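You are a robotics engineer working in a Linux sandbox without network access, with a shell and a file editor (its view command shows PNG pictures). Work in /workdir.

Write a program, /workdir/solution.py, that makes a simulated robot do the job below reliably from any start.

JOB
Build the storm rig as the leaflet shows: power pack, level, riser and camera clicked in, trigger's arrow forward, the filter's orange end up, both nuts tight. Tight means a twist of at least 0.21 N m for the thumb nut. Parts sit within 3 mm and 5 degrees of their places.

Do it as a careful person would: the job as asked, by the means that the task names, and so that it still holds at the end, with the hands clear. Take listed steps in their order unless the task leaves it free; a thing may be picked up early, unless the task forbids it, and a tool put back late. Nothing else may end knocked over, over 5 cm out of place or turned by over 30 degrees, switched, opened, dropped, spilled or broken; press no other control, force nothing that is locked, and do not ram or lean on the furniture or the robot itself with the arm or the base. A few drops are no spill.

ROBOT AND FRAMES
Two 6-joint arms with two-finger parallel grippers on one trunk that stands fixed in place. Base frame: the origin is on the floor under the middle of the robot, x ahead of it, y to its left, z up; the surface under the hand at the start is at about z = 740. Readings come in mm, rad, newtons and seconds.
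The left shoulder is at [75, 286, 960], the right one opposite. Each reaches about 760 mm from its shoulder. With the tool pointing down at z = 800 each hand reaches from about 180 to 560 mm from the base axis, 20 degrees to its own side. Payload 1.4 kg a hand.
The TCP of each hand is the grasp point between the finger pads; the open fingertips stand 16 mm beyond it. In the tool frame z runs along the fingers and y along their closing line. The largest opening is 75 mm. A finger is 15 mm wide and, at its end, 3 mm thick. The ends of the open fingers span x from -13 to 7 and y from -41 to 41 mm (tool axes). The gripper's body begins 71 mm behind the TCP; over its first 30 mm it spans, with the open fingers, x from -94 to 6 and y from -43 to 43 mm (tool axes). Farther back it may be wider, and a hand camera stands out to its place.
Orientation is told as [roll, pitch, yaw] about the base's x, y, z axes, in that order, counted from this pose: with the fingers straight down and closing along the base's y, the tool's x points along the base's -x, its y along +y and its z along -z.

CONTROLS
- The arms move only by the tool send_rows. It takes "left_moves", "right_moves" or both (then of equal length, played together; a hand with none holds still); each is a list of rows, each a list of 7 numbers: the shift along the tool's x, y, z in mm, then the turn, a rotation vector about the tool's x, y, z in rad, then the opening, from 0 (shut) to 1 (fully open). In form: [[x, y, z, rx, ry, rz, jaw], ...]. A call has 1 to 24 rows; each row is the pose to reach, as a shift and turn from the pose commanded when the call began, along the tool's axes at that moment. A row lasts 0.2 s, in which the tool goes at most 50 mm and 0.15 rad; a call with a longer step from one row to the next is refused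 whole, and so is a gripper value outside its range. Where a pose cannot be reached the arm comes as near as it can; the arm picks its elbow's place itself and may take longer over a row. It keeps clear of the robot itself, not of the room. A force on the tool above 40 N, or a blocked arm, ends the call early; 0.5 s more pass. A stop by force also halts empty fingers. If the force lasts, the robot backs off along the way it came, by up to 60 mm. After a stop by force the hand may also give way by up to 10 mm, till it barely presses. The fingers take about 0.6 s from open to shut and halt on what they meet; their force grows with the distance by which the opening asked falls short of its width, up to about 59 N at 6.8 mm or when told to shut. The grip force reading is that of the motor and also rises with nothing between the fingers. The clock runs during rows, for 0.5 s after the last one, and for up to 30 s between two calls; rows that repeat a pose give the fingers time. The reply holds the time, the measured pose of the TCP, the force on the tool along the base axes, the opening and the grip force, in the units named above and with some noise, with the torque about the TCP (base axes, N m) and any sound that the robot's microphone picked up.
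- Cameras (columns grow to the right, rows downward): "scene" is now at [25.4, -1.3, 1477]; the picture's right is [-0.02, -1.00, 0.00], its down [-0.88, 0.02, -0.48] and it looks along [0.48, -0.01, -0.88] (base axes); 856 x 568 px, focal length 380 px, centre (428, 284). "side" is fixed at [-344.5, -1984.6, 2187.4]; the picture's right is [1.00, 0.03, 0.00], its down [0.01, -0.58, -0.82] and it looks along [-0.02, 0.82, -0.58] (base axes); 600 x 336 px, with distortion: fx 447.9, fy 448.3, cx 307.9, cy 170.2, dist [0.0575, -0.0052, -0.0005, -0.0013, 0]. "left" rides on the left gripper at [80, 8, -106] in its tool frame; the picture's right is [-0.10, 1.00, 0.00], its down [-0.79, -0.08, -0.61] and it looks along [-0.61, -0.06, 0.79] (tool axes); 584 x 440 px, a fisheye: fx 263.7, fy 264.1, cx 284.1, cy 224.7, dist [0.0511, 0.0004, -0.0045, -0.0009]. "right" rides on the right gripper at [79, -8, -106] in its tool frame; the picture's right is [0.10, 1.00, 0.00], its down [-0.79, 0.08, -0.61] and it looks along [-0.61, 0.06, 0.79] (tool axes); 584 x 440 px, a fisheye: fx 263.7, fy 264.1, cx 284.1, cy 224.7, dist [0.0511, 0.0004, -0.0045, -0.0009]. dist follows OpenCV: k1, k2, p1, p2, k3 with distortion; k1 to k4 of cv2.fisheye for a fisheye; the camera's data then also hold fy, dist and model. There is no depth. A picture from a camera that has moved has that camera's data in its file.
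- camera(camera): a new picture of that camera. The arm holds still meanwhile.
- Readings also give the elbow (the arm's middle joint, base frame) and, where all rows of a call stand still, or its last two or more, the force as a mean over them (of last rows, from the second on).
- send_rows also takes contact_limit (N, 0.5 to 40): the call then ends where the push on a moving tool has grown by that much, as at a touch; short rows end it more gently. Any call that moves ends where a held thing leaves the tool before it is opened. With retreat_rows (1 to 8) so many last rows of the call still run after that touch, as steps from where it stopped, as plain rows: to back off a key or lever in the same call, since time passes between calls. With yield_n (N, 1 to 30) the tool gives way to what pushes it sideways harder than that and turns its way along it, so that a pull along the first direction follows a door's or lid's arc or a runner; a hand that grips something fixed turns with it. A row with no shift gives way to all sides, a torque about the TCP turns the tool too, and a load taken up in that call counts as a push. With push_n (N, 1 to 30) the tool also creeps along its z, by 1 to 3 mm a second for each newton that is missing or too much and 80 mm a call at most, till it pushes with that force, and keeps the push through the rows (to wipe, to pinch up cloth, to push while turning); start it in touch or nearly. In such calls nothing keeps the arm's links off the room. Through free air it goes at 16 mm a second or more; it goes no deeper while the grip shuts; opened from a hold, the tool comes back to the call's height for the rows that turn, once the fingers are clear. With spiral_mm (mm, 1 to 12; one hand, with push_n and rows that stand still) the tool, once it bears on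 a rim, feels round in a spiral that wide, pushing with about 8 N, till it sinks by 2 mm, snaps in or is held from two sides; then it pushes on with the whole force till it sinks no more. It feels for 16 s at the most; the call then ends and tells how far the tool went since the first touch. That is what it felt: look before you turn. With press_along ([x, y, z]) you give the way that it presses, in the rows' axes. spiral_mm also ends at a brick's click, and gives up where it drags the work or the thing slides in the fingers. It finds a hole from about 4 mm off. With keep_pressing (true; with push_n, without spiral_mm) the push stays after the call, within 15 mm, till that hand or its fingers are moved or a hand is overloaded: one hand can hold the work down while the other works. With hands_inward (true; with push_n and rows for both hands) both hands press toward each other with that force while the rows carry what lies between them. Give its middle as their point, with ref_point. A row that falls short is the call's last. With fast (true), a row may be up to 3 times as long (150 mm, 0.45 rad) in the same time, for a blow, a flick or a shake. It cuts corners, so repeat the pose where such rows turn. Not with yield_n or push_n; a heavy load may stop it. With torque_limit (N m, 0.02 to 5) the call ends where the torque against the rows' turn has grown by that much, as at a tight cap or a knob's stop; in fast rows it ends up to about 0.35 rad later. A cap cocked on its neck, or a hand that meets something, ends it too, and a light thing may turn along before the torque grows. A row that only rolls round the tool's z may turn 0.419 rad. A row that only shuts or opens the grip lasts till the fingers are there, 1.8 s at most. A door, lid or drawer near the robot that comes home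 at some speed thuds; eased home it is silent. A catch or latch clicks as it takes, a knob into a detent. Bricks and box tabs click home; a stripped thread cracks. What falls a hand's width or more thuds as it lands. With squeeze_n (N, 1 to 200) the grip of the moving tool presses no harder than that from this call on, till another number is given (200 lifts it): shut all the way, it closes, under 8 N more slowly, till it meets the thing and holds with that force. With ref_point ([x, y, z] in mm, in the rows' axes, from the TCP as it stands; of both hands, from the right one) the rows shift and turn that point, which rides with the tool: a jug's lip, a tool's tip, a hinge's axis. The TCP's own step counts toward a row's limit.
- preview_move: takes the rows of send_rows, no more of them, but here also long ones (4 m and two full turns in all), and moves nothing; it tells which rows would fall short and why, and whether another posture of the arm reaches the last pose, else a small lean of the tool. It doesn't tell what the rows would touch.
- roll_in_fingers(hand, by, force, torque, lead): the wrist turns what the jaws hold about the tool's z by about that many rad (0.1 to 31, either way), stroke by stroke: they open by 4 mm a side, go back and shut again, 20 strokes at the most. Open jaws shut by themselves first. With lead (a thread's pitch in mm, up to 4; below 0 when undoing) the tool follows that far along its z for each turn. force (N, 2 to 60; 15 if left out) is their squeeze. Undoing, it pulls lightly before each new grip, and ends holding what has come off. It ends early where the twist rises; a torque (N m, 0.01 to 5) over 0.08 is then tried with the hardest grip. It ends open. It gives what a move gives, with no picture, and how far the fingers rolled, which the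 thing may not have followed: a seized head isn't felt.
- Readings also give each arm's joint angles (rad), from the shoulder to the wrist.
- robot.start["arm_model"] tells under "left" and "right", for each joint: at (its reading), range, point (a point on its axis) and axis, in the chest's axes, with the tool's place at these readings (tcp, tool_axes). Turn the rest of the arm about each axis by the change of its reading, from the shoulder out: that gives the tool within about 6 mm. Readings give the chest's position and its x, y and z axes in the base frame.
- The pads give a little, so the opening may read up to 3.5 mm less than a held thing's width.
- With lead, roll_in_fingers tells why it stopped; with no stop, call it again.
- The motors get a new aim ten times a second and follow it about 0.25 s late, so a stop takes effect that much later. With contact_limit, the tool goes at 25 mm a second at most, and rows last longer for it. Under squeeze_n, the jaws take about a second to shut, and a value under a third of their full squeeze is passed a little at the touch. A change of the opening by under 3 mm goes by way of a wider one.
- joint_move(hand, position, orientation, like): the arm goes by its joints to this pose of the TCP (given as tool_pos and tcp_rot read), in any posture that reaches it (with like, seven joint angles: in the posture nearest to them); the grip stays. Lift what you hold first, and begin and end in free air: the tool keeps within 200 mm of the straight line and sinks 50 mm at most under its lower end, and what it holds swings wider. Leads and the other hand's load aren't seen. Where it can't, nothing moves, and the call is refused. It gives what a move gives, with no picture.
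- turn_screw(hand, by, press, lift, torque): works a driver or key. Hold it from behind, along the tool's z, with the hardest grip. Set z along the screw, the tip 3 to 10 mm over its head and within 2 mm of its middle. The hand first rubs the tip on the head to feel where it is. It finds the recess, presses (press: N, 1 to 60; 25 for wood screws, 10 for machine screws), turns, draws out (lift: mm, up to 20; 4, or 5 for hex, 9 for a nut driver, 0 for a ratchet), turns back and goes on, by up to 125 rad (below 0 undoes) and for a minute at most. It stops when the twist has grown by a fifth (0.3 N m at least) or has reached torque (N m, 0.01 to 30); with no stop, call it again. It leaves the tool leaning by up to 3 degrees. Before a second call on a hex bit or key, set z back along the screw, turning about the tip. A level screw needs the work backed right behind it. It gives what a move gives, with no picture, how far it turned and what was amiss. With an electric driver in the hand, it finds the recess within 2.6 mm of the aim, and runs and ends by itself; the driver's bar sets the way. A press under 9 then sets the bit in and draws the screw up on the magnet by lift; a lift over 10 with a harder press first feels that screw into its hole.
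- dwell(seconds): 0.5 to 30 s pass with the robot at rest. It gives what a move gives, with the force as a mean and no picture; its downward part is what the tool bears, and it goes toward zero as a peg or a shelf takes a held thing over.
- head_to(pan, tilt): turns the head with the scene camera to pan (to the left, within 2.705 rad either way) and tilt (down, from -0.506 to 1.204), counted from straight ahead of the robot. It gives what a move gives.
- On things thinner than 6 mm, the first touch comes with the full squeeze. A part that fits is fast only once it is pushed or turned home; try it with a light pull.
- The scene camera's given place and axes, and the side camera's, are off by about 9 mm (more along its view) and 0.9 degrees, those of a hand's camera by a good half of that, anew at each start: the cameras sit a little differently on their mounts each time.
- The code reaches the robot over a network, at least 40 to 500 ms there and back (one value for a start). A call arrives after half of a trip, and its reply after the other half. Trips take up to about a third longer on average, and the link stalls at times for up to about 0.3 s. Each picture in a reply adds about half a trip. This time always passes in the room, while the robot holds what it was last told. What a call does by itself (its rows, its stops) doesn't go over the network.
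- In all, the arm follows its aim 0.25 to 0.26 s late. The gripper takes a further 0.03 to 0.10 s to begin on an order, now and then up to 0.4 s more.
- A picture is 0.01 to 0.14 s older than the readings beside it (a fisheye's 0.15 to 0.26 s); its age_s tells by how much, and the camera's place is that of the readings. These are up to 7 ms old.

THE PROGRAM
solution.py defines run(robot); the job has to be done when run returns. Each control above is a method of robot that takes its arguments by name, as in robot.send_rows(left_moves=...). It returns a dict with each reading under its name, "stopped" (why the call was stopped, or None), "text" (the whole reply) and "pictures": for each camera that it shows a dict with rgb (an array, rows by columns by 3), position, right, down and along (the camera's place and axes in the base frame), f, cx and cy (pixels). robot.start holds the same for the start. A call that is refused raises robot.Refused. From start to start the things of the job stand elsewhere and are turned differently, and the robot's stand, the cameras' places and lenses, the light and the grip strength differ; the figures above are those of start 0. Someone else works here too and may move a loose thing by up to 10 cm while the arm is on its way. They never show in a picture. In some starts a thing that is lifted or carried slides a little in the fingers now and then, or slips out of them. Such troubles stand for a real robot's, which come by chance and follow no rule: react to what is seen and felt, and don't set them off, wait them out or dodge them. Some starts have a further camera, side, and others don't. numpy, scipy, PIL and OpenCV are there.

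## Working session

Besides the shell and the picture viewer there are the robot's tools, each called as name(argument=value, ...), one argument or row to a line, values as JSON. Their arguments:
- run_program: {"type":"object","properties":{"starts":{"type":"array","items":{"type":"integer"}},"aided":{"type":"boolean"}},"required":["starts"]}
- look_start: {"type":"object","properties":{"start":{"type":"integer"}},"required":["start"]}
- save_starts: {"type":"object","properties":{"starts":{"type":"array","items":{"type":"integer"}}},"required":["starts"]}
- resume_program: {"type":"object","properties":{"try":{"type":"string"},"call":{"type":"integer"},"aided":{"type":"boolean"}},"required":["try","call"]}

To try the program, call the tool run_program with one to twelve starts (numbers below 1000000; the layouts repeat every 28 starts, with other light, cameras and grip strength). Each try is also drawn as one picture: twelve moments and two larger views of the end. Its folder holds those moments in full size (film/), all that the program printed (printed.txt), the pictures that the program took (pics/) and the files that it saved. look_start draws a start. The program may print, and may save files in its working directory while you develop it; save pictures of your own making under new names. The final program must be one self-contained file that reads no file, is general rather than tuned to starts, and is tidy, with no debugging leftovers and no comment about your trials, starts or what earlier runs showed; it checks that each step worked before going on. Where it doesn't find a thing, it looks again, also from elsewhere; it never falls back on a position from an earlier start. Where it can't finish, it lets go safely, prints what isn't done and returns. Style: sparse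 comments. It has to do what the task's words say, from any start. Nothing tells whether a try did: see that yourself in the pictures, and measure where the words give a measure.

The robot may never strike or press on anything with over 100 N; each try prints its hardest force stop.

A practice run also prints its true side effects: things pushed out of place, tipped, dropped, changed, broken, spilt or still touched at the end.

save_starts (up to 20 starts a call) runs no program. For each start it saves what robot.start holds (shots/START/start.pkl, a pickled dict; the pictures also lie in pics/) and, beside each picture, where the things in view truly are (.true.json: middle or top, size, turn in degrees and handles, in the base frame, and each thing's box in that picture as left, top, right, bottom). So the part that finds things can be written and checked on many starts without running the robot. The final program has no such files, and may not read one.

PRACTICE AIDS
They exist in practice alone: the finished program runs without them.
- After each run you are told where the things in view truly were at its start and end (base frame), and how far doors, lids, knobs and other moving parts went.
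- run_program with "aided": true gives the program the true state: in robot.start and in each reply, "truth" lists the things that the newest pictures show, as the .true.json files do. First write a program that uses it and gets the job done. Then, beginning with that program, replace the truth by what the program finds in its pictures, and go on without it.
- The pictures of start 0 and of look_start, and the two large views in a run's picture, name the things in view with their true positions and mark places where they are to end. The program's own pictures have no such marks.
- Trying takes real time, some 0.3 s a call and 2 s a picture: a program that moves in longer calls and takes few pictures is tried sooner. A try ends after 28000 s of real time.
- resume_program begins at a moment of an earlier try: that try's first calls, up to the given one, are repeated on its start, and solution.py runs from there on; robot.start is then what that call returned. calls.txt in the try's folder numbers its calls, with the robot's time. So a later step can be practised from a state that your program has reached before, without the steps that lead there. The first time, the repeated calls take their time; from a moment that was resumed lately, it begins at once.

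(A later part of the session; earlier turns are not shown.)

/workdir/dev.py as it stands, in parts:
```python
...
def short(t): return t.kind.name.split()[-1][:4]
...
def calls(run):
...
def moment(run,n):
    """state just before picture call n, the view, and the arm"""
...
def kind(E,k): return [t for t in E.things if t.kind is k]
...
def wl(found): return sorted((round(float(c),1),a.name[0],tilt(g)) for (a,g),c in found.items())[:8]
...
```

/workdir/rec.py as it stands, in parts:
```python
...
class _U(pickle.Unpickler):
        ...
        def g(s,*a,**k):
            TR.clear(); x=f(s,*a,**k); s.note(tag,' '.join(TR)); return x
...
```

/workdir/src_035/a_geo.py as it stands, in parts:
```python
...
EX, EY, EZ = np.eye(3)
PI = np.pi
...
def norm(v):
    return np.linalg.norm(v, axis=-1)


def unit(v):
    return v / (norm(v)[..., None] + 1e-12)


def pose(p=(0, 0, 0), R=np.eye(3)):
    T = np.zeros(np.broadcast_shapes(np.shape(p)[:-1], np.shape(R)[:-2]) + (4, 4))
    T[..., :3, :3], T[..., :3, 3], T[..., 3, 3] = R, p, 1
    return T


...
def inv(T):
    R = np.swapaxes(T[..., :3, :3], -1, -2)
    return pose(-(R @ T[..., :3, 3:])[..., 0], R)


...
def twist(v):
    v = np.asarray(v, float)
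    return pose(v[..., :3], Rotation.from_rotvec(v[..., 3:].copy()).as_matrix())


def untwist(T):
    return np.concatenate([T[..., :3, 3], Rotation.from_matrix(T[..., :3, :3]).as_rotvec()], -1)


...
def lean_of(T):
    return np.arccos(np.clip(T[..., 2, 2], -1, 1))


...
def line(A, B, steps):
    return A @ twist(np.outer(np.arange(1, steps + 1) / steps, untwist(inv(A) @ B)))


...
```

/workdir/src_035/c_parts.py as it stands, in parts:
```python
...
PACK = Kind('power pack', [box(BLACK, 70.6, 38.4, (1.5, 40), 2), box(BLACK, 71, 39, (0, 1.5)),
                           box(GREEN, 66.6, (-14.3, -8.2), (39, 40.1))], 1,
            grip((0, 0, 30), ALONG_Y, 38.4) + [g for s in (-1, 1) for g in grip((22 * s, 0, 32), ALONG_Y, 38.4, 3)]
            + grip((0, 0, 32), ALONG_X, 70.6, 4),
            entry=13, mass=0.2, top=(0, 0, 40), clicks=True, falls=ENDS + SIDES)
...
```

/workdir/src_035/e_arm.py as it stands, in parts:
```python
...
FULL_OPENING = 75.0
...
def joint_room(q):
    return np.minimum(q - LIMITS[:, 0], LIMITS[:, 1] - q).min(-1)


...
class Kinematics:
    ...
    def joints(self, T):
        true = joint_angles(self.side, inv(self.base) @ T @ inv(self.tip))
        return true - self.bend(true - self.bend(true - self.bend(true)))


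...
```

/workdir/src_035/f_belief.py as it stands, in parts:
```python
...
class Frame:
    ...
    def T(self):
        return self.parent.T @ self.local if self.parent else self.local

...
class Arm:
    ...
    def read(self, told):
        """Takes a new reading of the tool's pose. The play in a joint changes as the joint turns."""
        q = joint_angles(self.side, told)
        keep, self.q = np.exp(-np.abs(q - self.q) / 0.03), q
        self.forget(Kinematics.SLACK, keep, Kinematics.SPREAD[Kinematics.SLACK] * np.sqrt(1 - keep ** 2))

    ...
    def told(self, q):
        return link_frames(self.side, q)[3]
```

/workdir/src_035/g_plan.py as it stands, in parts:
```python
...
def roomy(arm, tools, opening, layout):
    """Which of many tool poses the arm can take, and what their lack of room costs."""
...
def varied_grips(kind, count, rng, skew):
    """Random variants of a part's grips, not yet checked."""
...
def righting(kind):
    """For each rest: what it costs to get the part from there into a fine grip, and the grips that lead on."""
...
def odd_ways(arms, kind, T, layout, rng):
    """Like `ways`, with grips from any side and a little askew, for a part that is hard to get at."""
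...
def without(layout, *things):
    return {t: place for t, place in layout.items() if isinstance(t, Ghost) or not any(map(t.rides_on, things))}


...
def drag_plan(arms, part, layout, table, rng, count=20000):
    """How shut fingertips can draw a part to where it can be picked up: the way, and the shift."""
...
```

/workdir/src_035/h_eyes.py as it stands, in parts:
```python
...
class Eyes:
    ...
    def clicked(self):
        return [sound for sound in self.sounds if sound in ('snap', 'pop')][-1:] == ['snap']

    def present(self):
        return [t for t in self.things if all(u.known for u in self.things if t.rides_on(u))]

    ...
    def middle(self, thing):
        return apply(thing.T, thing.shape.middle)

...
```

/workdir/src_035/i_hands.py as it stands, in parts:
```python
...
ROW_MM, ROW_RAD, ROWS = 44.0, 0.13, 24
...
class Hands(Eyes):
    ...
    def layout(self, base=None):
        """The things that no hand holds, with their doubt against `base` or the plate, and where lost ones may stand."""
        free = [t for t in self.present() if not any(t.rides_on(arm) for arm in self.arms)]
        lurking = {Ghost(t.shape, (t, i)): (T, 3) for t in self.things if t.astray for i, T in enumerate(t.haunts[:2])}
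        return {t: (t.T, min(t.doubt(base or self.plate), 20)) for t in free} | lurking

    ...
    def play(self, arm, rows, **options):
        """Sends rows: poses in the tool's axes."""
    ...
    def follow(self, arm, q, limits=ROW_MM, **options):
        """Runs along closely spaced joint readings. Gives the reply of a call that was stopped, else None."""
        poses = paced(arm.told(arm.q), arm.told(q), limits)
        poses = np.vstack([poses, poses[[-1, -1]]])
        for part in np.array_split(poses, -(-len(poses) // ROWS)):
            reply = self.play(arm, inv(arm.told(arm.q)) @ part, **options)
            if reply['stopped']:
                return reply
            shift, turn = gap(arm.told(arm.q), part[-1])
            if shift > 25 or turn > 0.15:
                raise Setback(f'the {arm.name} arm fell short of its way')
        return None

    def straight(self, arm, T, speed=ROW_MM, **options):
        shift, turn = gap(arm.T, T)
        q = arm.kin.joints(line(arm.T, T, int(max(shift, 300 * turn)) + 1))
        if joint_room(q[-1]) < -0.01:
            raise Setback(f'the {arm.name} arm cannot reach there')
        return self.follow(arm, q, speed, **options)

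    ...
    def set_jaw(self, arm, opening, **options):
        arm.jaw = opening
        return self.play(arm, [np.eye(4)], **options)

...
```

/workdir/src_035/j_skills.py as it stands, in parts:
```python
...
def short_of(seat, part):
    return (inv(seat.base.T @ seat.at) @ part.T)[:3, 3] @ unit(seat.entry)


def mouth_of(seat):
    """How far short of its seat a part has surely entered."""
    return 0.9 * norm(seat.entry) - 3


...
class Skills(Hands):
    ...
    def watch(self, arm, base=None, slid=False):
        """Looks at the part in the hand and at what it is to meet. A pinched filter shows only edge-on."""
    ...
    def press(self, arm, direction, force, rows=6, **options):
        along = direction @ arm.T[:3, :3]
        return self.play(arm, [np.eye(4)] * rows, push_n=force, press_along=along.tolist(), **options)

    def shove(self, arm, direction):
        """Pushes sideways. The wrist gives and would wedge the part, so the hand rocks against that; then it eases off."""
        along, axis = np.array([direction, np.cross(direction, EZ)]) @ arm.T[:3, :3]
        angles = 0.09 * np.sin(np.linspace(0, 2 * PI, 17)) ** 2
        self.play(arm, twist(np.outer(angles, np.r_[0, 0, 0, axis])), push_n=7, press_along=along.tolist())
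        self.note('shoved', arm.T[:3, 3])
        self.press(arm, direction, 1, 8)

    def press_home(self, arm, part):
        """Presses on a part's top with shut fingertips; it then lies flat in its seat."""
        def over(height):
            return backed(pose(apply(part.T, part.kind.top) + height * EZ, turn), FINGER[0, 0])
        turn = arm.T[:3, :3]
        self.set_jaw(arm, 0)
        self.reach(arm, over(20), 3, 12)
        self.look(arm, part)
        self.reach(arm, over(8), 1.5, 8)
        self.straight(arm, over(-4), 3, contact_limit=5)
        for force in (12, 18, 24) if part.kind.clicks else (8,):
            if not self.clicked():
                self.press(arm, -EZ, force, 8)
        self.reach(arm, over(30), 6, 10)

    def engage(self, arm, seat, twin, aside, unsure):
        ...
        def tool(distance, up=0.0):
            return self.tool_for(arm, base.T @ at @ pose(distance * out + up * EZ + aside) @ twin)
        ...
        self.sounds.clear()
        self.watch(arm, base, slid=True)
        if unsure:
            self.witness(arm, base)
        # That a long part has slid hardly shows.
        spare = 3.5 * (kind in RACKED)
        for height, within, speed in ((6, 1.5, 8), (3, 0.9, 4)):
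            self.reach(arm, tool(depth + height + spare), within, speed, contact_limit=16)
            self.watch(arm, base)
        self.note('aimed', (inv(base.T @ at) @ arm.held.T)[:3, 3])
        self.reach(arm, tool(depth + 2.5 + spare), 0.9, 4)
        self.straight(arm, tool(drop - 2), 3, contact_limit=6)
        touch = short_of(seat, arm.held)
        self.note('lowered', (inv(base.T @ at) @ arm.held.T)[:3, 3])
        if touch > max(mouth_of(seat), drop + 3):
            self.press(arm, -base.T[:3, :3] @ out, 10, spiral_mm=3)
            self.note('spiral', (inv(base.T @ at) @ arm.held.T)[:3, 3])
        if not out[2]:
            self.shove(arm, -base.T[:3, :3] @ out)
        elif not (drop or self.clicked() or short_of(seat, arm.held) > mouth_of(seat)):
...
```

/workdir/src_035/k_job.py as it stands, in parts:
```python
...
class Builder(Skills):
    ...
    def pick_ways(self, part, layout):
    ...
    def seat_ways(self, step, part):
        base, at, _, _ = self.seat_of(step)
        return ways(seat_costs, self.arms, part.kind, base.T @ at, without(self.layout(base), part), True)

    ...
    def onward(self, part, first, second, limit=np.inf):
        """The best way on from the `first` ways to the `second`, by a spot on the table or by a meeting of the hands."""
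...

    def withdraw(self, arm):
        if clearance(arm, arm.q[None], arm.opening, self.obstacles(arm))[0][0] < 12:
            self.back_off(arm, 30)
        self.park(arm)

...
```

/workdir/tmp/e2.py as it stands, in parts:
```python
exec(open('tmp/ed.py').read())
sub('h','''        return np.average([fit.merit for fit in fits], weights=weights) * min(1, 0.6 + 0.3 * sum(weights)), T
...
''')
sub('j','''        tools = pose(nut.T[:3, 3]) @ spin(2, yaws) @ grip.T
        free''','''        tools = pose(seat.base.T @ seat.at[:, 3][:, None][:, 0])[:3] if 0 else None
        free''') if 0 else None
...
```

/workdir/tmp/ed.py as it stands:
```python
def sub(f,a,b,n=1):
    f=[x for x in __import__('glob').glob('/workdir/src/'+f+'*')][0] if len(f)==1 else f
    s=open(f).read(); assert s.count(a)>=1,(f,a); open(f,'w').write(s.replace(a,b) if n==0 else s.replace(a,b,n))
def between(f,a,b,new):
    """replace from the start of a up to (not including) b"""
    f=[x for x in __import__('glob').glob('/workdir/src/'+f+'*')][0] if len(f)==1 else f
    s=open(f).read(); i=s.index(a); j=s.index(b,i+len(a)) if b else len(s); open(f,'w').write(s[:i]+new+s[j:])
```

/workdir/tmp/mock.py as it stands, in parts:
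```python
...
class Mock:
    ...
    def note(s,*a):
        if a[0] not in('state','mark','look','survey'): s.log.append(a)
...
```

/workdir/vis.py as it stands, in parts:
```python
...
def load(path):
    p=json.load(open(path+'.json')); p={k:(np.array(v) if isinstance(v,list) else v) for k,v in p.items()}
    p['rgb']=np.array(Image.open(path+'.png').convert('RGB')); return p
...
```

```bash
cd /workdir && cat > tmp/tg3.py <<'E'
import sys,glob,pickle,numpy as np
for d in sorted(glob.glob('/workdir/runs/'+sys.argv[1])):
    L=pickle.load(open(d+'/calls.pkl','rb')); on=False; n=-1; out=d[-3:]; show=False
    for name,kw,r,t in L:
        if name=='note':
            if r[0]=='step': on='trigger' in r[2]; arm=r[3]; show=False; out+=f' T{r[4]:.0f}'*on
            if on and r[0] in('lowered','spiral','seen','left'): out+=f' {r[0][:2]}{r[1][1]:.1f}'; show=r[0]!='left'
            if on and r[0]=='aimed': show=True
        elif 'refused' not in r:
            n+=1
            if on and show and name!='camera' and (len(kw)>1 or r[arm+'_grip_width']>38):
                tr={x['name'][-4:]:x for x in r.get('truth',[])}
                if 'gger' in tr and 'mera' in tr and 'late' in tr:
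                    a=np.radians(tr['late']['yaw']); ey=np.array([-np.sin(a),np.cos(a),0]); P=np.array(tr['late']['centre'])
                    out+=f" [{'cp'['push_n' in kw] if len(kw)>1 else 'o'}{kw.get('push_n','')} F{np.dot(r[arm+'_wrist_force'],ey):.0f},{r[arm+'_wrist_force'][2]:.0f} t{(np.array(tr['gger']['centre'])-tr['mera']['centre'])@ey-33.3:.0f} c{(tr['mera']['centre']-P)@ey+26:.0f} y{tr['gger']['yaw']-tr['mera']['yaw']:.0f}{r.get('heard','')}]"
    print(out)
E
python tmp/tg3.py '035_*'; python tmp/tg3.py '034_*'
```

```text
103 T20 [c F-1,2 t26 c-0 y0] lo24.0 [p10 F2,-3 t2 c-0 y0] sp1.1 [p7 F11,-3 t-1 c-0 y1] [p1 F3,2 t-1 c-0 y1] se-0.7 [o F1,-0 t1 c-0 y1] [o F-1,-0 t1 c-0 y1] le-0.9
109 T20 [c F3,-1 t-0 c0 y1] lo-1.1 [p7 F13,-8 t-2 c-1 y-1] [p1 F5,-12 t-1 c-1 y-1] se-0.9 [o F-0,-1 t-0 c0 y-1] [o F0,-1 t-0 c0 y-1] le-0.2
111 T10 [c F-3,-0 t25 c-0 y1] lo23.6 [p10 F16,-5 t-2 c-1 y0] sp-7.9 [p7 F14,-5 t-1 c-0 y0] [p1 F6,-6 t-1 c-0 y0] se-0.1 [o F4,1 t-0 c-0 y-2] [o F1,-1 t1 c-0 y-3] le-0.0
t84 T12 T20 [c F-2,-4 t21 c0 y0] lo19.9 [p10 F3,2 t6 c0 y-1] sp5.8 [p7 F14,-6 t-3 c-2 y-1] [p1 F7,-8 t-3 c-1 y-1] se-1.0 [o F2,-0 t1 c0 y-1] [o F1,-2 t1 c0 y-1] le1.0
t85
t86 T20 [c F4,-2 t3 c0 y0] lo2.9 [p7 F12,-11 t-3 c-1 y0] [p1 F6,-14 t-3 c-1 y0] se-1.9 [o F-0,-2 t-0 c0 y0] [o F-0,-2 t-0 c0 y0] le1.6
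t87 T38 T20 [c F4,-0 t-0 c0 y0] lo-0.6 [p7 F15,-8 t-3 c-2 y-1] [p1 F6,-13 t-2 c-1 y-1] se-1.5 [o F0,-1 t-0 c0 y0] [o F1,-1 t-0 c0 y0] le1.4
t88 T10 [c F2,-1 t-0 c0 y0] lo-2.1 [p7 F10,-4 t-1 c0 y-1] [p1 F4,-7 t-1 c0 y-1] se-0.8 [o F-0,-1 t1 c0 y-1] [o F1,-2 t1 c0 y-1] le-0.7
t89 T0 T10 T10 [c F3,2 t2 c-0 y0] lo0.8 [p7 F11,-5 t-2 c-0 y0] [p1 F12,-3 t-1 c-0 y0] se0.5 [o F2,-0 t-0 c-0 y0] [o F1,-0 t-0 c-0 y0] le0.6
t93 T0 T10 [c F2,0 t-0 c-0 y1] lo-1.1 [p7 F14,-4 t-2 c-0 y0] [p1 F5,-9 t-1 c-0 y-1] se-0.8 [o F1,0 t1 c-0 y-1] [o F-0,-1 t1 c-0 y-1] le-1.1
t94 T38 [c F2,1 t-0 c0 y1] lo-0.4 [p7 F2,2 t-5 c-8 y0pop] [p1 F4,0 t-5 c-9 y0] se-13.9 [o F-1,1 t-5 c-9 y0] [o F-0,-1 t-5 c-9 y0] le0.0 le0.0 le0.0 le0.0 le0.0
t96 T38 T10 [c F3,-1 t1 c0 y1] lo0.8 [p7 F12,-10 t-3 c-2 y0] [p1 F4,-11 t-2 c0 y0] se-0.9 [o F1,-2 t-0 c0 y0] [o F1,-1 t-0 c0 y0] le-0.3
t67 T20 [c F3,1 t3 c-1 y0] lo1.6 [p12 F13,-5 t-1 c-1 y-1] se-1.0 [o F2,-1 t1 c-1 y-1] [o F2,-1 t1 c-1 y-1] le0.7
t69 T20 [c F4,-1 t-0 c0 y0] lo-1.2 [p12 F12,-7 t-1 c-1 y-1] se-1.1 [o F1,-2 t-0 c0 y-1] [o F-0,-1 t-0 c0 y-1] le0.6
t71 T10 [c F4,-1 t4 c0 y1] lo2.3 [p12 F13,-6 t3 c0 y0] se2.7 [o F3,0 t5 c0 y0] [o F1,-1 t5 c0 y0] le4.3 T38 [c F3,0 t-0 c0 y-1] lo-1.6 [p12 F13,-7 t-1 c0 y1] se-1.2 [o F1,-1 t1 c0 y1] [o F1,0 t1 c0 y1] le0.5
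t72 T10 T10 [c F2,-0 t1 c0 y1] lo0.6 [p12 F10,-1 t-2 c0 y0] se-0.9 [o F4,-0 t-0 c0 y0] [o F-0,-1 t-0 c0 y0] le-0.2
t73 T0 T20 [c F3,2 t-0 c0 y1] lo-1.9 [p12 F13,-3 t-1 c0 y0] se-1.2 [o F3,-0 t1 c0 y0] [o F1,-1 t1 c0 y0] le0.1
t74 T10 [c F4,-2 t4 c-1 y0] lo2.5 [p12 F12,-8 t-2 c-1 y0] se-1.1 [o F1,-0 t0 c-1 y0] [o F-0,-1 t0 c-1 y0] le0.0
t76 T38 T10 [c F-3,-2 t26 c0 y0] lo25.2 [p10 F8,-10 t-1 c0 y-1] sp-5.3 [p12 F16,-6 t-2 c-1 y-1] se-9.1 [o F0,-1 t1 c0 y4] [o F0,-1 t1 c0 y4] le0.0
t77 T25 T10 [c F3,2 t3 c-1 y1] lo1.4 [p12 F11,-3 t1 c-1 y1] se1.8 [o F1,0 t2 c-1 y1] [o F1,0 t2 c-1 y1] le2.3
t78 T20 [c F2,1 t-0 c-0 y1] lo-1.2 [p12 F14,-7 t-2 c-0 y0] se-1.1 [o F-1,-1 t-0 c-0 y0] [o F-1,-1 t-0 c-0 y0] le0.3
t79 T30 [c F4,-4 t-0 c0 y0] lo-1.2 [p12 F13,-14 t-1 c-1 y-1] se-1.7 [o F0,-1 t-0 c0 y-1] [o F2,-0 t-0 c0 y-1] le0.9
t80 T10 [c F3,-1 t-2 c0 y0] lo-0.8 [p12 F12,-5 t-2 c-1 y0] se-0.8 [o F4,-0 t0 c-1 y0] [o F1,-1 t0 c-1 y0] le0.2
t82 T10 [c F3,0 t-1 c-0 y1] lo-1.0 [p12 F11,-2 t-1 c-1 y1] se-1.0 [o F2,1 t-0 c-0 y1] [o F0,-0 t-0 c-0 y1] le-0.8
```

```bash
cd /workdir && cat > tmp/d1.py <<'E'
exec(open('dev.py').read())
L=calls('035_start85')
print([ (i,r[0]) for i,(n,k,r,t) in enumerate(L) if n=='note' and r[0] in('mark',)][:5])
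E,arm,r=moment('035_start85',113)
p=kind(E,PACK)[0]; print(p.known,p.T.round(2))
print([np.degrees(lean_of(r)).round() for r in PACK.rests],righting(PACK)[0],[len(l) for l in righting(PACK)[1]])
p.known=True; p.astray=False
t0=time.time()
first=E.pick_ways(p,without(E.layout(p),p)); second=E.seat_ways(1,p); print(len(first),wl(first),wl(second),time.time()-t0)
print(E.onward(p,first,second)[:1],time.time()-t0)
print(drag_plan(E.arms,p,without(E.layout(p),p),E.table,E.rng),time.time()-t0)
print([(short(t),E.middle(t).round().tolist()) for t in E.present()],E.table)
E
python tmp/d1.py
```

```text
[(77, 'mark'), (144, 'mark'), (190, 'mark'), (213, 'mark'), (240, 'mark')]
False [[  0.39   0.     0.92 466.04]
 [ -0.92   0.     0.39 -61.04]
 [ -0.    -1.     0.   759.5 ]
 [  0.     0.     0.     1.  ]]
[np.float64(0.0), np.float64(180.0), np.float64(90.0), np.float64(90.0), np.float64(90.0), np.float64(90.0)] [ 0. 12.  6.  6.  6.  6.] [0, 24, 24, 24, 24, 24]
0 [] [(0.3, 'r', 0), (0.4, 'l', 10), (0.4, 'r', 10), (0.5, 'r', 0), (0.6, 'l', 20), (0.6, 'r', 20), (0.7, 'r', 12), (0.7, 'r', 12)] 0.24977946281433105
(inf,) 0.25249743461608887
(None, None) 1.1990268230438232
[('plat', [344.0, -63.0, 762.0]), ('roof', [291.0, 214.0, 752.0]), ('leaf', [694.0, -140.0, 869.0]), ('rise', [218.0, -316.0, 766.0]), ('nut', [295.0, -445.0, 747.0]), ('nut', [198.0, 57.0, 747.0]), ('leve', [304.0, -164.0, 759.0]), ('trig', [568.0, -381.0, 755.0]), ('stan', [385.0, -478.0, 751.0]), ('came', [360.0, -299.0, 789.0]), ('stan', [450.0, 288.0, 755.0]), ('pack', [485.0, -53.0, 760.0]), ('weig', [580.0, 243.0, 748.0]), ('weig', [319.0, 387.0, 748.0]), ('hold', [255.0, -510.0, 782.0]), ('filt', [364.0, -478.0, 783.0]), ('filt', [405.0, -478.0, 795.0]), ('post', [450.0, 323.0, 847.0]), ('post', [450.0, 254.0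, 847.0])] [[ 120. -680.]
 [ 832.  504.]]
```

```bash
cd /workdir && cat > tmp/d1.py <<'E'
exec(open('dev.py').read())
E,arm,r=moment('035_start85',113)
p=kind(E,PACK)[0]
p.known=True; p.astray=False
lay=without(E.layout(p),p); print([(short(t),round(d,1)) for t,(T,d) in lay.items()])
grips=varied_grips(PACK,20000,E.rng,1); tools=p.T@np.array([g.T for g in grips])
for a in E.arms:
    q=a.kin.joints(tools); ok=joint_room(q)>.06; print(a.name,ok.sum(),len(roomy(a,tools,56,{})[0]),len(roomy(a,tools,56,lay)[0]))
    for t in lay:
        n=len(roomy(a,tools,56,{t:lay[t]})[0])
        if n<len(roomy(a,tools,56,{})[0]): print('  ',short(t),n)
print(len(odd_ways(E.arms,PACK,p.T,lay,E.rng)),p.fallen,p.parent)
E
python tmp/d1.py
```

```text
[('plat', np.float64(2.5)), ('roof', np.float64(2.6)), ('leaf', np.float64(4.9)), ('rise', np.float64(2.9)), ('nut', np.float64(3.7)), ('nut', np.float64(2.3)), ('leve', np.float64(2.6)), ('trig', np.float64(3.5)), ('stan', np.float64(4.1)), ('came', np.float64(3.2)), ('stan', np.float64(2.7)), ('weig', np.float64(3.0)), ('weig', np.float64(3.1)), ('hold', np.float64(3.9)), ('filt', np.float64(4.1)), ('filt', np.float64(4.2)), ('post', np.float64(2.9)), ('post', np.float64(2.6))]
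left 2666 0 0
right 212 1 0
   leaf 0
0 True None
```

```bash
cd /workdir && sed -n '/^class Shape/,$p' src/b_shape.py | head -150; grep -n "def twist" -A12 src/a_geo.py
```

```text
class Shape:
    """A union of coloured prisms and rods, with sample points along its edges."""

    def __init__(self, solids, step=2.0):
        prisms = [s for s in solids if 'corners' in s]
        self.rods = [s for s in solids if 'radius' in s]
        self.solids = prisms + self.rods
        planes = [prism_planes(s['corners']) for s in prisms]
        self.normals = np.array([p[0] for p in planes]).reshape(-1, 6, 3)
        self.offsets = np.array([p[1] for p in planes]).reshape(-1, 6)
        self.colours = np.array([s['colour'] for s in self.solids], float)
        rows = []
        for s in self.solids:
            for P, *rest in (prism_edges if 'corners' in s else rod_edges)(s, step):
                rows.append(np.hstack([P, *(np.broadcast_to(c, P.shape) for c in rest[:3]), np.full((len(P), 1), rest[3])]))
        self.edges = np.vstack(rows)
        frames, self.halves, self.radii = (np.array(x) for x in zip(*map(block_of, self.solids)))
        self.to_blocks = inv(frames)
        self.skin = self.cover(frames)
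        self.lo, self.hi = self.skin.min(0), self.skin.max(0)
        self.middle = (self.lo + self.hi) / 2
        self.reach = norm(self.hi - self.lo) / 2 + 1

    def cover(self, frames, step=13):
        points = []
        for T, half, r in zip(frames, self.halves, self.radii):
            P = grid(*(np.linspace(-h, h, int(2 * h / step) + 2 + (r > 0)) for h in half))
            P = P[(np.abs(P) > half - 1e-6).any(1)]
            if r:
                P[:, :2] *= r / np.maximum(norm(P[:, :2]), r)[:, None]
            points.append(apply(T, P))
        points = np.vstack(points)
        points = points[self.distance(points) > -0.6]
        return points[np.unique(np.round(points / 5), axis=0, return_index=True)[1]]

    def distance(self, X):
        """Signed distance from points (n, 3) to the solids' bounding blocks."""
        d = np.abs(apply(self.to_blocks, X)) - self.halves[:, None]
        r = self.radii[:, None]
        a, b = d[..., 0] + r, d[..., 1] + r
        flat = np.hypot(np.maximum(a, 0), np.maximum(b, 0)) + np.minimum(np.maximum(a, b), 0) - r
        up = d[..., 2]
        return (np.hypot(np.maximum(flat, 0), np.maximum(up, 0)) + np.minimum(np.maximum(flat, up), 0)).min(0)

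    def cast(self, eye, dirs, shrink=0.0):
        """Distance, solid and surface normal where each ray from `eye` first hits."""
        best, which, normal = np.full(len(dirs), np.inf), np.zeros(len(dirs), int), np.zeros((len(dirs), 3))
        to_middle = self.middle - eye
        near = to_middle @ to_middle - np.maximum(dirs @ to_middle, 0) ** 2 < self.reach ** 2
        near |= norm(to_middle) < self.reach
        if not near.any():
            return best, which, normal
        D = dirs[near]
        rows = np.arange(len(D))
        hits, normals = [], []
        if len(self.normals):
            rate = (D @ self.normals.reshape(-1, 3).T).reshape(len(D), -1, 6)
            t = (self.offsets - shrink - self.normals @ eye) / np.where(np.abs(rate) < 1e-9, 1e-9, rate)
            enter = np.where(rate <= -1e-9, t, -np.inf)
            first, last = enter.max(2), np.where(rate > -1e-9, t, np.inf).min(2)
            first = np.where((first < last) & (first > 0), first, np.inf)
            s = first.argmin(1)
            hits.append((first[rows, s], s))
            normals.append(self.normals[s, enter[rows, s].argmax(1)])
        for i, s in enumerate(self.rods, len(self.normals)):
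            t, n = self.cast_rod(s, eye, D, shrink)
            hits.append((t, np.full(len(D), i)))
            normals.append(n)
        hits = np.array(hits)
        k = hits[:, 0].argmin(0)
        best[near], which[near], normal[near] = hits[k, 0, rows], hits[k, 1, rows], np.array(normals)[k, rows]
        return best, which, normal

    @staticmethod
    def cast_rod(s, eye, D, shrink):
        k = s['axis']
        flat = 1 - np.eye(3)[k]
        o, d = (eye - s['centre']) * flat, D * flat
        a, b = (d * d).sum(1) + 1e-12, d @ o

        def wall(radius):
            root = np.sqrt(np.maximum(b * b - a * (o @ o - radius ** 2), 0))
            return (-b - root) / a, (-b + root) / a
        rate = np.where(np.abs(D[:, k]) < 1e-9, 1e-9, D[:, k])
        caps = (np.array([s['span'][0] + shrink, s['span'][1] - shrink])[:, None] - eye[k]) / rate
        t0, t1 = wall(s['radius'] - shrink)
        first, last = np.maximum(t0, caps.min(0)), np.minimum(t1, caps.max(0))
        side = np.where(t0 > caps.min(0), 1.0, 0.0)
        if s['bore']:
            h0, h1 = wall(s['bore'] + shrink)
            inside = (first > h0) & (first < h1)
            first, side = np.where(inside, h1, first), np.where(inside, -1.0, side)
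        normal = np.where(side[:, None] != 0, side[:, None] * unit(o + first[:, None] * d),
                          -np.sign(rate)[:, None] * np.eye(3)[k])
        return np.where((first < last) & (first > 0), first, np.inf), normal

    def outline(self, eye):
        """The edge points as seen from `eye`: place, tangent, rounding, and whether each can show."""
        E = self.edges
        P, T, n1, n2, r = E[:, :3], E[:, 3:6], E[:, 6:9], E[:, 9:12], E[:, 12]
        view = unit(eye - P)
        f1, f2 = (n1 * view).sum(1), (n2 * view).sum(1)
        across = unit(np.cross(T, view))
        across *= np.where(((n1 + n2) * across).sum(1) < 0, -1, 1)[:, None]
        contour = f1 * f2 <= 0
        keep = contour | ((f1 > 0) & (r < 1.2))
        P = P + r[:, None] * np.where(contour[:, None], across, unit(n1 + n2))
        return P, T, np.where(n1.any(1), r, 0), keep

    def lying(self, bearing, angle):
        """Its pose on level ground, over the origin, when the side at this bearing and angle from -z is down."""
        T, rims = spin(1, angle) @ spin(2, -bearing), self.edges[self.edges[:, 6:9].any(1)]
        return pose(-np.r_[apply(T, self.middle)[:2], (apply(T, rims[:, :3])[:, 2] - rims[:, 12]).min()]) @ T


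class Balls:
    """A union of balls (x, y, z, radius), as an obstacle."""

    def __init__(self, balls):
        self.X, self.r = balls[:, :3], balls[:, 3]
        self.lo, self.hi = (self.X - self.r[:, None]).min(0), (self.X + self.r[:, None]).max(0)

    def distance(self, X):
        return (cdist(X, self.X) - self.r).min(1)


65:def twist(v):
66-    v = np.asarray(v, float)
67-    return pose(v[..., :3], Rotation.from_rotvec(v[..., 3:].copy()).as_matrix())
68-
69-
70-def untwist(T):
71-    return np.concatenate([T[..., :3, 3], Rotation.from_matrix(T[..., :3, :3]).as_rotvec()], -1)
72-
73-
74-def adjoint(T):
75-    R = T[:3, :3]
76-    return np.block([[R, np.cross(T[:3, 3], R.T).T], [np.zeros((3, 3)), R]])
77-
```

```bash
cd /workdir && diff -rq src src_035; cat > tmp/e3.py <<'E'
exec(open('tmp/ed.py').read())
# a later call's first row starts from a lagging tool
sub('i','''        for part in np.array_split(poses, -(-len(poses) // ROWS)):
            reply = self.play(arm, inv(arm.told(arm.q)) @ part, **options)
''','''        for part in np.array_split(poses, -(-len(poses) // (ROWS - 2))):
            rows = inv(arm.told(arm.q)) @ part
            first = untwist(rows[0])
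            extra = int(max(norm(first[:3]) / (ROW_MM + 3), norm(first[3:]) / (ROW_RAD + 0.01)))
            reply = self.play(arm, [*line(np.eye(4), rows[0], extra + 1)[:-1], *rows], **options)
''')
sub('k','''    def withdraw(self, arm):
''','''    def withdraw(self, arm):
        if not arm.held and arm.opening > arm.jaw + 1.5:
            self.set_jaw(arm, min(arm.opening + 10, FULL_OPENING))
''')
between('j','    def shove(self','    def press_home(self','''    def slide_in(self, arm, seat):
        """Slides the held part sideways into its seat. Force would wedge it or tip the rig: the hand leads it, rocking."""
        inward = -seat.base.T[:3, :3] @ unit(seat.entry)
        along, across, up = np.array([inward, np.cross(inward, EZ), EZ]) @ arm.T[:3, :3]
        share, lead, stalls = np.linspace(0.1, 1, 10)[:, None], 0.0, 0
        wave = np.sin(2 * PI * share)
        while stalls < 3 and (short := short_of(seat, arm.held)) > -0.5:
            step = min(short + 7, 11) - lead
            feel = 1.2 * stalls * (wave * across + np.sin(4 * PI * share) * up)
            self.play(arm, twist(np.c_[share * step * along + feel, 0.045 * (short < 15) * wave * across]))
            gone = short - short_of(seat, arm.held)
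            lead, stalls = lead + step - gone, stalls + (gone < 1.5)
            self.note('led', short - gone, lead)
        self.play(arm, line(np.eye(4), pose(-0.7 * lead * along), 4))

''')
between('j','''        self.straight(arm, tool(drop - 2), 3, contact_limit=6)''','''        self.watch(arm, base)
        self.note('seen\'''','''        touch = self.lower_in(arm, seat, tool(drop - 2)) if out[2] else self.slide_in(arm, seat)
''')
sub('j','''    def engage(self''','''    def lower_in(self, arm, seat, T):
        """Lowers the held part into its seat, feeling for it if need be. Gives how far short it first touched."""
        down, part = -seat.base.T[:3, 2], arm.held
        self.straight(arm, T, 3, contact_limit=6)
        touch = short_of(seat, part)
        self.note('lowered', (inv(seat.base.T @ seat.at) @ part.T)[:3, 3])
        if touch > max(mouth_of(seat), seat.drop + 3):
            self.press(arm, down, 10 if part.kind.clicks else 8, spiral_mm=3)
            self.note('spiral', (inv(seat.base.T @ seat.at) @ part.T)[:3, 3])
        if not (seat.drop or self.clicked() or short_of(seat, part) > mouth_of(seat)):
            self.press(arm, down, 12 if part.kind.clicks else 6, 8)
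        return touch

    def engage(self''')
E
python tmp/e3.py; grep -n "def line" -A8 src/a_geo.py; sed -n '/def engage/,/def insert/p' src/j_skills.py
```

```text
112:def line(A, B, steps):
113-    return A @ twist(np.outer(np.arange(1, steps + 1) / steps, untwist(inv(A) @ B)))
114-
115-
116-def grid(*axes):
117-    return np.stack(np.meshgrid(*axes, indexing='ij'), -1).reshape(-1, len(axes))
118-
119-
    def engage(self, arm, seat, twin, aside, unsure):
        """One try at working the held part into its seat, aimed `aside` of the middle."""
        kind, (base, at, entry, drop) = arm.held.kind, seat
        depth, out = norm(entry), unit(entry)

        def tool(distance, up=0.0):
            return self.tool_for(arm, base.T @ at @ pose(distance * out + up * EZ + aside) @ twin)
        self.go(arm, tool(depth + HOVER, 10))
        self.sounds.clear()
        self.watch(arm, base, slid=True)
        if unsure:
            self.witness(arm, base)
        # That a long part has slid hardly shows.
        spare = 3.5 * (kind in RACKED)
        for height, within, speed in ((6, 1.5, 8), (3, 0.9, 4)):
            self.reach(arm, tool(depth + height + spare), within, speed, contact_limit=16)
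            self.watch(arm, base)
        self.note('aimed', (inv(base.T @ at) @ arm.held.T)[:3, 3])
        self.reach(arm, tool(depth + 2.5 + spare), 0.9, 4)
        touch = self.lower_in(arm, seat, tool(drop - 2)) if out[2] else self.slide_in(arm, seat)
        self.watch(arm, base)
        self.note('seen', (inv(base.T @ at) @ arm.held.T)[:3, 3])
        if short_of(seat, arm.held) > depth + 1 and out[2]:
            arm.grasp.local = pose((touch - depth) * -EZ @ arm.T[:3, :3]) @ arm.grasp.local

    def insert(self, arm, seat):
```

```bash
cd /workdir && python - <<'E'
import pickle,glob,numpy as np,collections
S=collections.defaultdict(list)
for d in sorted(glob.glob('/workdir/runs/03[45]_*')):
    L=pickle.load(open(d+'/calls.pkl','rb')); k=None; cur=''
    for name,kw,r,t in L:
        if name!='note': continue
        if r[0]=='step': k=r[2]
        if r[0]=='lowered': S[k].append(f'{r[1][2]:.0f}')
        if r[0]=='spiral': S[k][-1]+=f's{r[1][2]:.0f}'
        if r[0]=='seen': S[k][-1]+=f'>{r[1][2]:.0f}'
        if r[0]=='pressed home': S[k][-1]+='P'
for k,v in S.items():
    if 'trig' not in k: print(k,' '.join(v))
E
```

```text
bubble level -0>-2 -1>-2P 3>-2P -1>-1 3>-1 -1>-2 3>-2 -1>-1P 1>1 -1>-2 5s-1>-2 -1>-1 1>-1 -1>-2 4s-1>-1P -0>-2 1>1P 1>-1 0>-1 7s1>0 5s-0>0P 0>-2 -2>-2 -1>-1
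power pack -0>0 -1>-2 1>0 0>-1 11s11>12 -0>-1 11s-4>-3 3>-1 2>-1 0>-0 8>-2 1>-2 1>-0 7>-2 1>-0 -1>-0 -1>-1 -1>-0P 5>-2 1>-1 1>-1 4>3P 0>-0 0>-1
round weight 2>2 14>15 3>3 -0>-1 0>0 0>0 22s-2>-1 2>2 22s-2>-1 1>1 1>2 2>1 1>1 2>1 1>0 2>3 22s-4>-1 1>1 2>3 22s-2>-2 1>2 2>3 2>2 3>3 -0>0 -0>-0 1>1 1>1 6>6 25s20>22 20s-4>-2 3>3 -0>-0 2>2 23s-1>1 2>2 24s-2>-1 1>2 10>10 2>2 2>2 22s-3>-1 1>1 -0>-1 -0>-0 2>2 2>1 1>2 2>2 22s-4>-0
camera riser 1>1 1>-0 1>1 0>1 1>0 0>0 2>0 1>1 2>0 1>-0 1>-0 1>-1 1>0 0>0 0>0 2>0 2>1 2>1 1>0 2>1 1>0 1>0 1>1
silver camera 1>-0 1>0 2>-1 1>-0 1>0 1>0 1>-0 -0>-1 0>0 1>0 2>-0 -0>-0 1>1 2>0 0>-1 1>0 1>1 1>1 1>0 2>1 1>-1 -0>-1 6s4>5 1>-2
filter holder 0>-0 -0>-0 3>3 0>-0 1>-0 -0>-1 -0>-1 0>-0 -0>0 -0>-0 -0>-0 -0>-0P -1>-2 80s17>8 1>1 1>1 0>-1 0>-1 1>1 0>-0 1>1 2>1 75s-2>-4 -0>-1
square dark filter 23>23 19>19 20>20 22>22 75s17>18 20>20 20>20 19>19 20>20 20>20 21>21 21>21 22>22 20>20 19>19 23>23 20>20 22>23 20>20 20>19 22>22 21>21 76s19>19
tall graduated filter -1>-2 1>1PPPPPP 39>20 48>33P -1>-1P -1>-1 -0>-0 -0>-1P 85s4>-1 -0>-1 -2>-2 1>1 1>-0 0>-1 -1>-1 -1>-1 -1>-2 2>1 3>2 0>0 -2>-3 -0>-1 -2>-3P 0>-0
roof post 34s-2>2 1>1 30s-3>-0 -1>-2 33s-2>1 -1>-0 33s-2>-2 32s-0>1 31s-1>1 33s32>33 1>1 1>1 -1>0 31s0>1 30s0>1 0>1 33s-1>0P 1>1 33s-3>-4 2>1 0>-0 1>1 0>1 37s-2>0 -0>-7 35s-0>0 1>1 33s-3>-3 33s31>32 1>0 32s31>32 3>3 33s-3>0 34s32>33 1>2 0>1 45s46>47 1>1 31s-3>0 2>2 31s-2>-2 -1>-2 14>-1 0>-0 37s-1>-2 33s32>33 1>0
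rain roof -0>-1 0>-1 0>-2 1>-0 0>-1 -0>-1 0>-1 2>-1 -0>-1 -0>-2 -0>-2 1>-1 1>-1 0>-1 0>-1 1>-0 0>-1 17s9>9 19s9>8 0>-2
thumb nut 6>6 7>7 7>7 6>6 8>8 7>7 7>7 7>7 6>6 6>7 7>7 6>7 7>7 7>7 6>6 6>6 7>7 6>7 7>7 6>7 6>6 7>7 7>7 6>6 7>7 7>6 7>6 7>7 6>7 7>7 7>6 7>7 7>7 7>7 7>6 6>6 5>5 5>6
```

```bash
cd /workdir && for a in 86:446:456 87:170:180 96:460:474 87:684:708 89:254:264 111:425:436; do IFS=: read r a b <<< $a; python show.py 035_start$r 2 $a $b | cut -c1-175; done
```

```text
== 035_start86
447 l 15 {'contact_limit': 6} [389.5 -200.5 936.6] F [3. -3. 2.] w 15.4 stopped in row 4 (left hand): touch
447 lowered [-2.6 -1.2 32.7]
448 l 6 {'push_n': 10, 'spiral_mm': 3} [393.8 -200.1 900.5] F [-4. 5. 9.] w 15.4 the left tool went since the first touch: [1.2, 0.9, -0.4]
448 spiral [5.4 1.8 -3.1]
449 l 8 {'push_n': 12} [393.4 -201.2 900.3] F [-2. 2. 12.] w 15.4 
450 look ?plat0.27/43
450 held post0.36/2
450 seen [7. 1.5 -3. ]
453 look plat0.51/5 !post0.36/2
453 left [0. 0. 0.] [] False
454 PRINT Setback: the left arm cannot reach there.
== 035_start87
170 look plat0.73/6 stan0.71/2 weig0.95/1 post0.78/0
170 held pack0.71/0
170 seen [-1.3 -0.3 -1.5]
173 look plat0.79/1 stan0.71/2 weig0.96/1 weig0.93/1 post0.85/0 pack0.81/2
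173 left [0.2 0.2 0.8] ['snap'] True
173 step 2 round weight left 0.0 1.4 False
178 look !plat0.15/15 roof0.47/4 ?stan0.23/1 !weig0.03/0 FOUND plat 13mm 0deg FOUND weig 12mm 5deg
178 PRINT Setback: the left arm cannot reach there.
== 035_start96
460 l 6 {'push_n': 10, 'spiral_mm': 3} [296. -37. 955.5] F [-3. 2. 4.] w 15.3 the left tool went since the first touch: [-0.8, 1.1, -0.1]
460 spiral [4.1 2.2 31.7]
461 look plat0.61/2
461 held post0.58/0
461 seen [4.3 2.3 32.8]
465 look plat0.64/3
465 held post0.58/0
468 look plat0.64/2 roof0.87/0
468 held post0.55/8
468 witness [2.1 -0. 4.4 0.6 -2.5 2.3]
470 PRINT Setback: the right arm fell short of its way.
471 survey plat0.72/3 roof0.97/4 leaf0.72/15 nut0.92/0
474 look plat0.61/3
474 held post0.66/2
== 035_start87
685 look plat0.75/0 nut0.64/1
685 step 14 thumb nut left 0.0 0.7 False
690 look ?stan0.28/26 !nut0.04/1
690 PRINT Setback: the thumb nut does not stand as expected.
693 survey plat0.88/5 leaf0.89/10 nut0.93/6
693 step 14 thumb nut left 0.0 3.7 False
695 look ?stan0.27/14 !nut0.01/0
695 PRINT Setback: the thumb nut does not stand as expected.
698 survey plat0.89/5 leaf0.89/10 nut0.93/6
698 step 14 thumb nut left 0.0 6.7 False
701 look ?stan0.20/2 !nut0.07/1
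701 PRINT Setback: the thumb nut does not stand as expected.
703 PRINT Setback: the left arm fell short of its way.
705 survey plat0.89/5 leaf0.89/10
708 look stan0.57/20
708 guesses [595.7 311.1 745.1] [(0.92, [596.0, 315.0, 746.0], 0), (0.9, [596.0, 315.0, 746.0], 0), (0.69, [598.0, 315.0, 749.0], 179)]
== 035_start89
254 look plat0.66/1 came0.59/0
254 left [0. 0. 0.4] ['snap'] True
254 step 6 lightning trigger right 0.0 3.8 False
257 look stan0.80/6 hold0.63/2 trig0.79/7 filt0.96/0 filt0.82/11
259 look stan0.81/11 trig0.79/10 filt0.94/0 filt0.84/4
260 r 7 {'contact_limit': 14} [302.8 -659.7 785.2] F [0. 0. 2.] w 51.9 stopped in row 6 (right hand): touch
262 r 5 {'contact_limit': 14} [303.5 -659.2 784.3] F [1. -0. 3.] w 51.9 stopped in row 5 (right hand): touch
262 PRINT Setback: the right hand met something on its way.
== 035_start111
425 look stan0.75/3 post0.84/0 post0.92/0
427 look stan0.76/0 post0.84/0 post0.92/0
428 l 7 {'contact_limit': 14} [603.3 272.1 894.7] F [-2. 0. 0.] w 33.9 
429 l 3 {'contact_limit': 14} [604. 272.7 892.5] F [-4. -1. -1.] w 33.9 
432 REFUSED row 1 steps farther than a row can; nothing moved
432 PRINT Setback: a move was refused: row 1 steps farther than a row can; nothing moved.
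433 survey plat0.79/2 roof0.99/5 leaf0.74/9 nut0.93/0 nut0.90/1
435 look plat0.68/2 nut0.89/0
435 held post0.89/1
```

```bash
cd /workdir && ls && wc -l src/*.py
```

```text
dev.py
kin.py
mk.py
mkres.py
mv0.py
pics
rec.py
runs
shots
show.py
solution.py
src
src_026
src_029
src_034
src_035
start0
tmp
vis.py
   119 src/a_geo.py
   201 src/b_shape.py
   168 src/c_parts.py
   305 src/d_view.py
   119 src/e_arm.py
   142 src/f_belief.py
   552 src/g_plan.py
   423 src/h_eyes.py
   155 src/i_hands.py
   436 src/j_skills.py
   389 src/k_job.py
  3009 total
```

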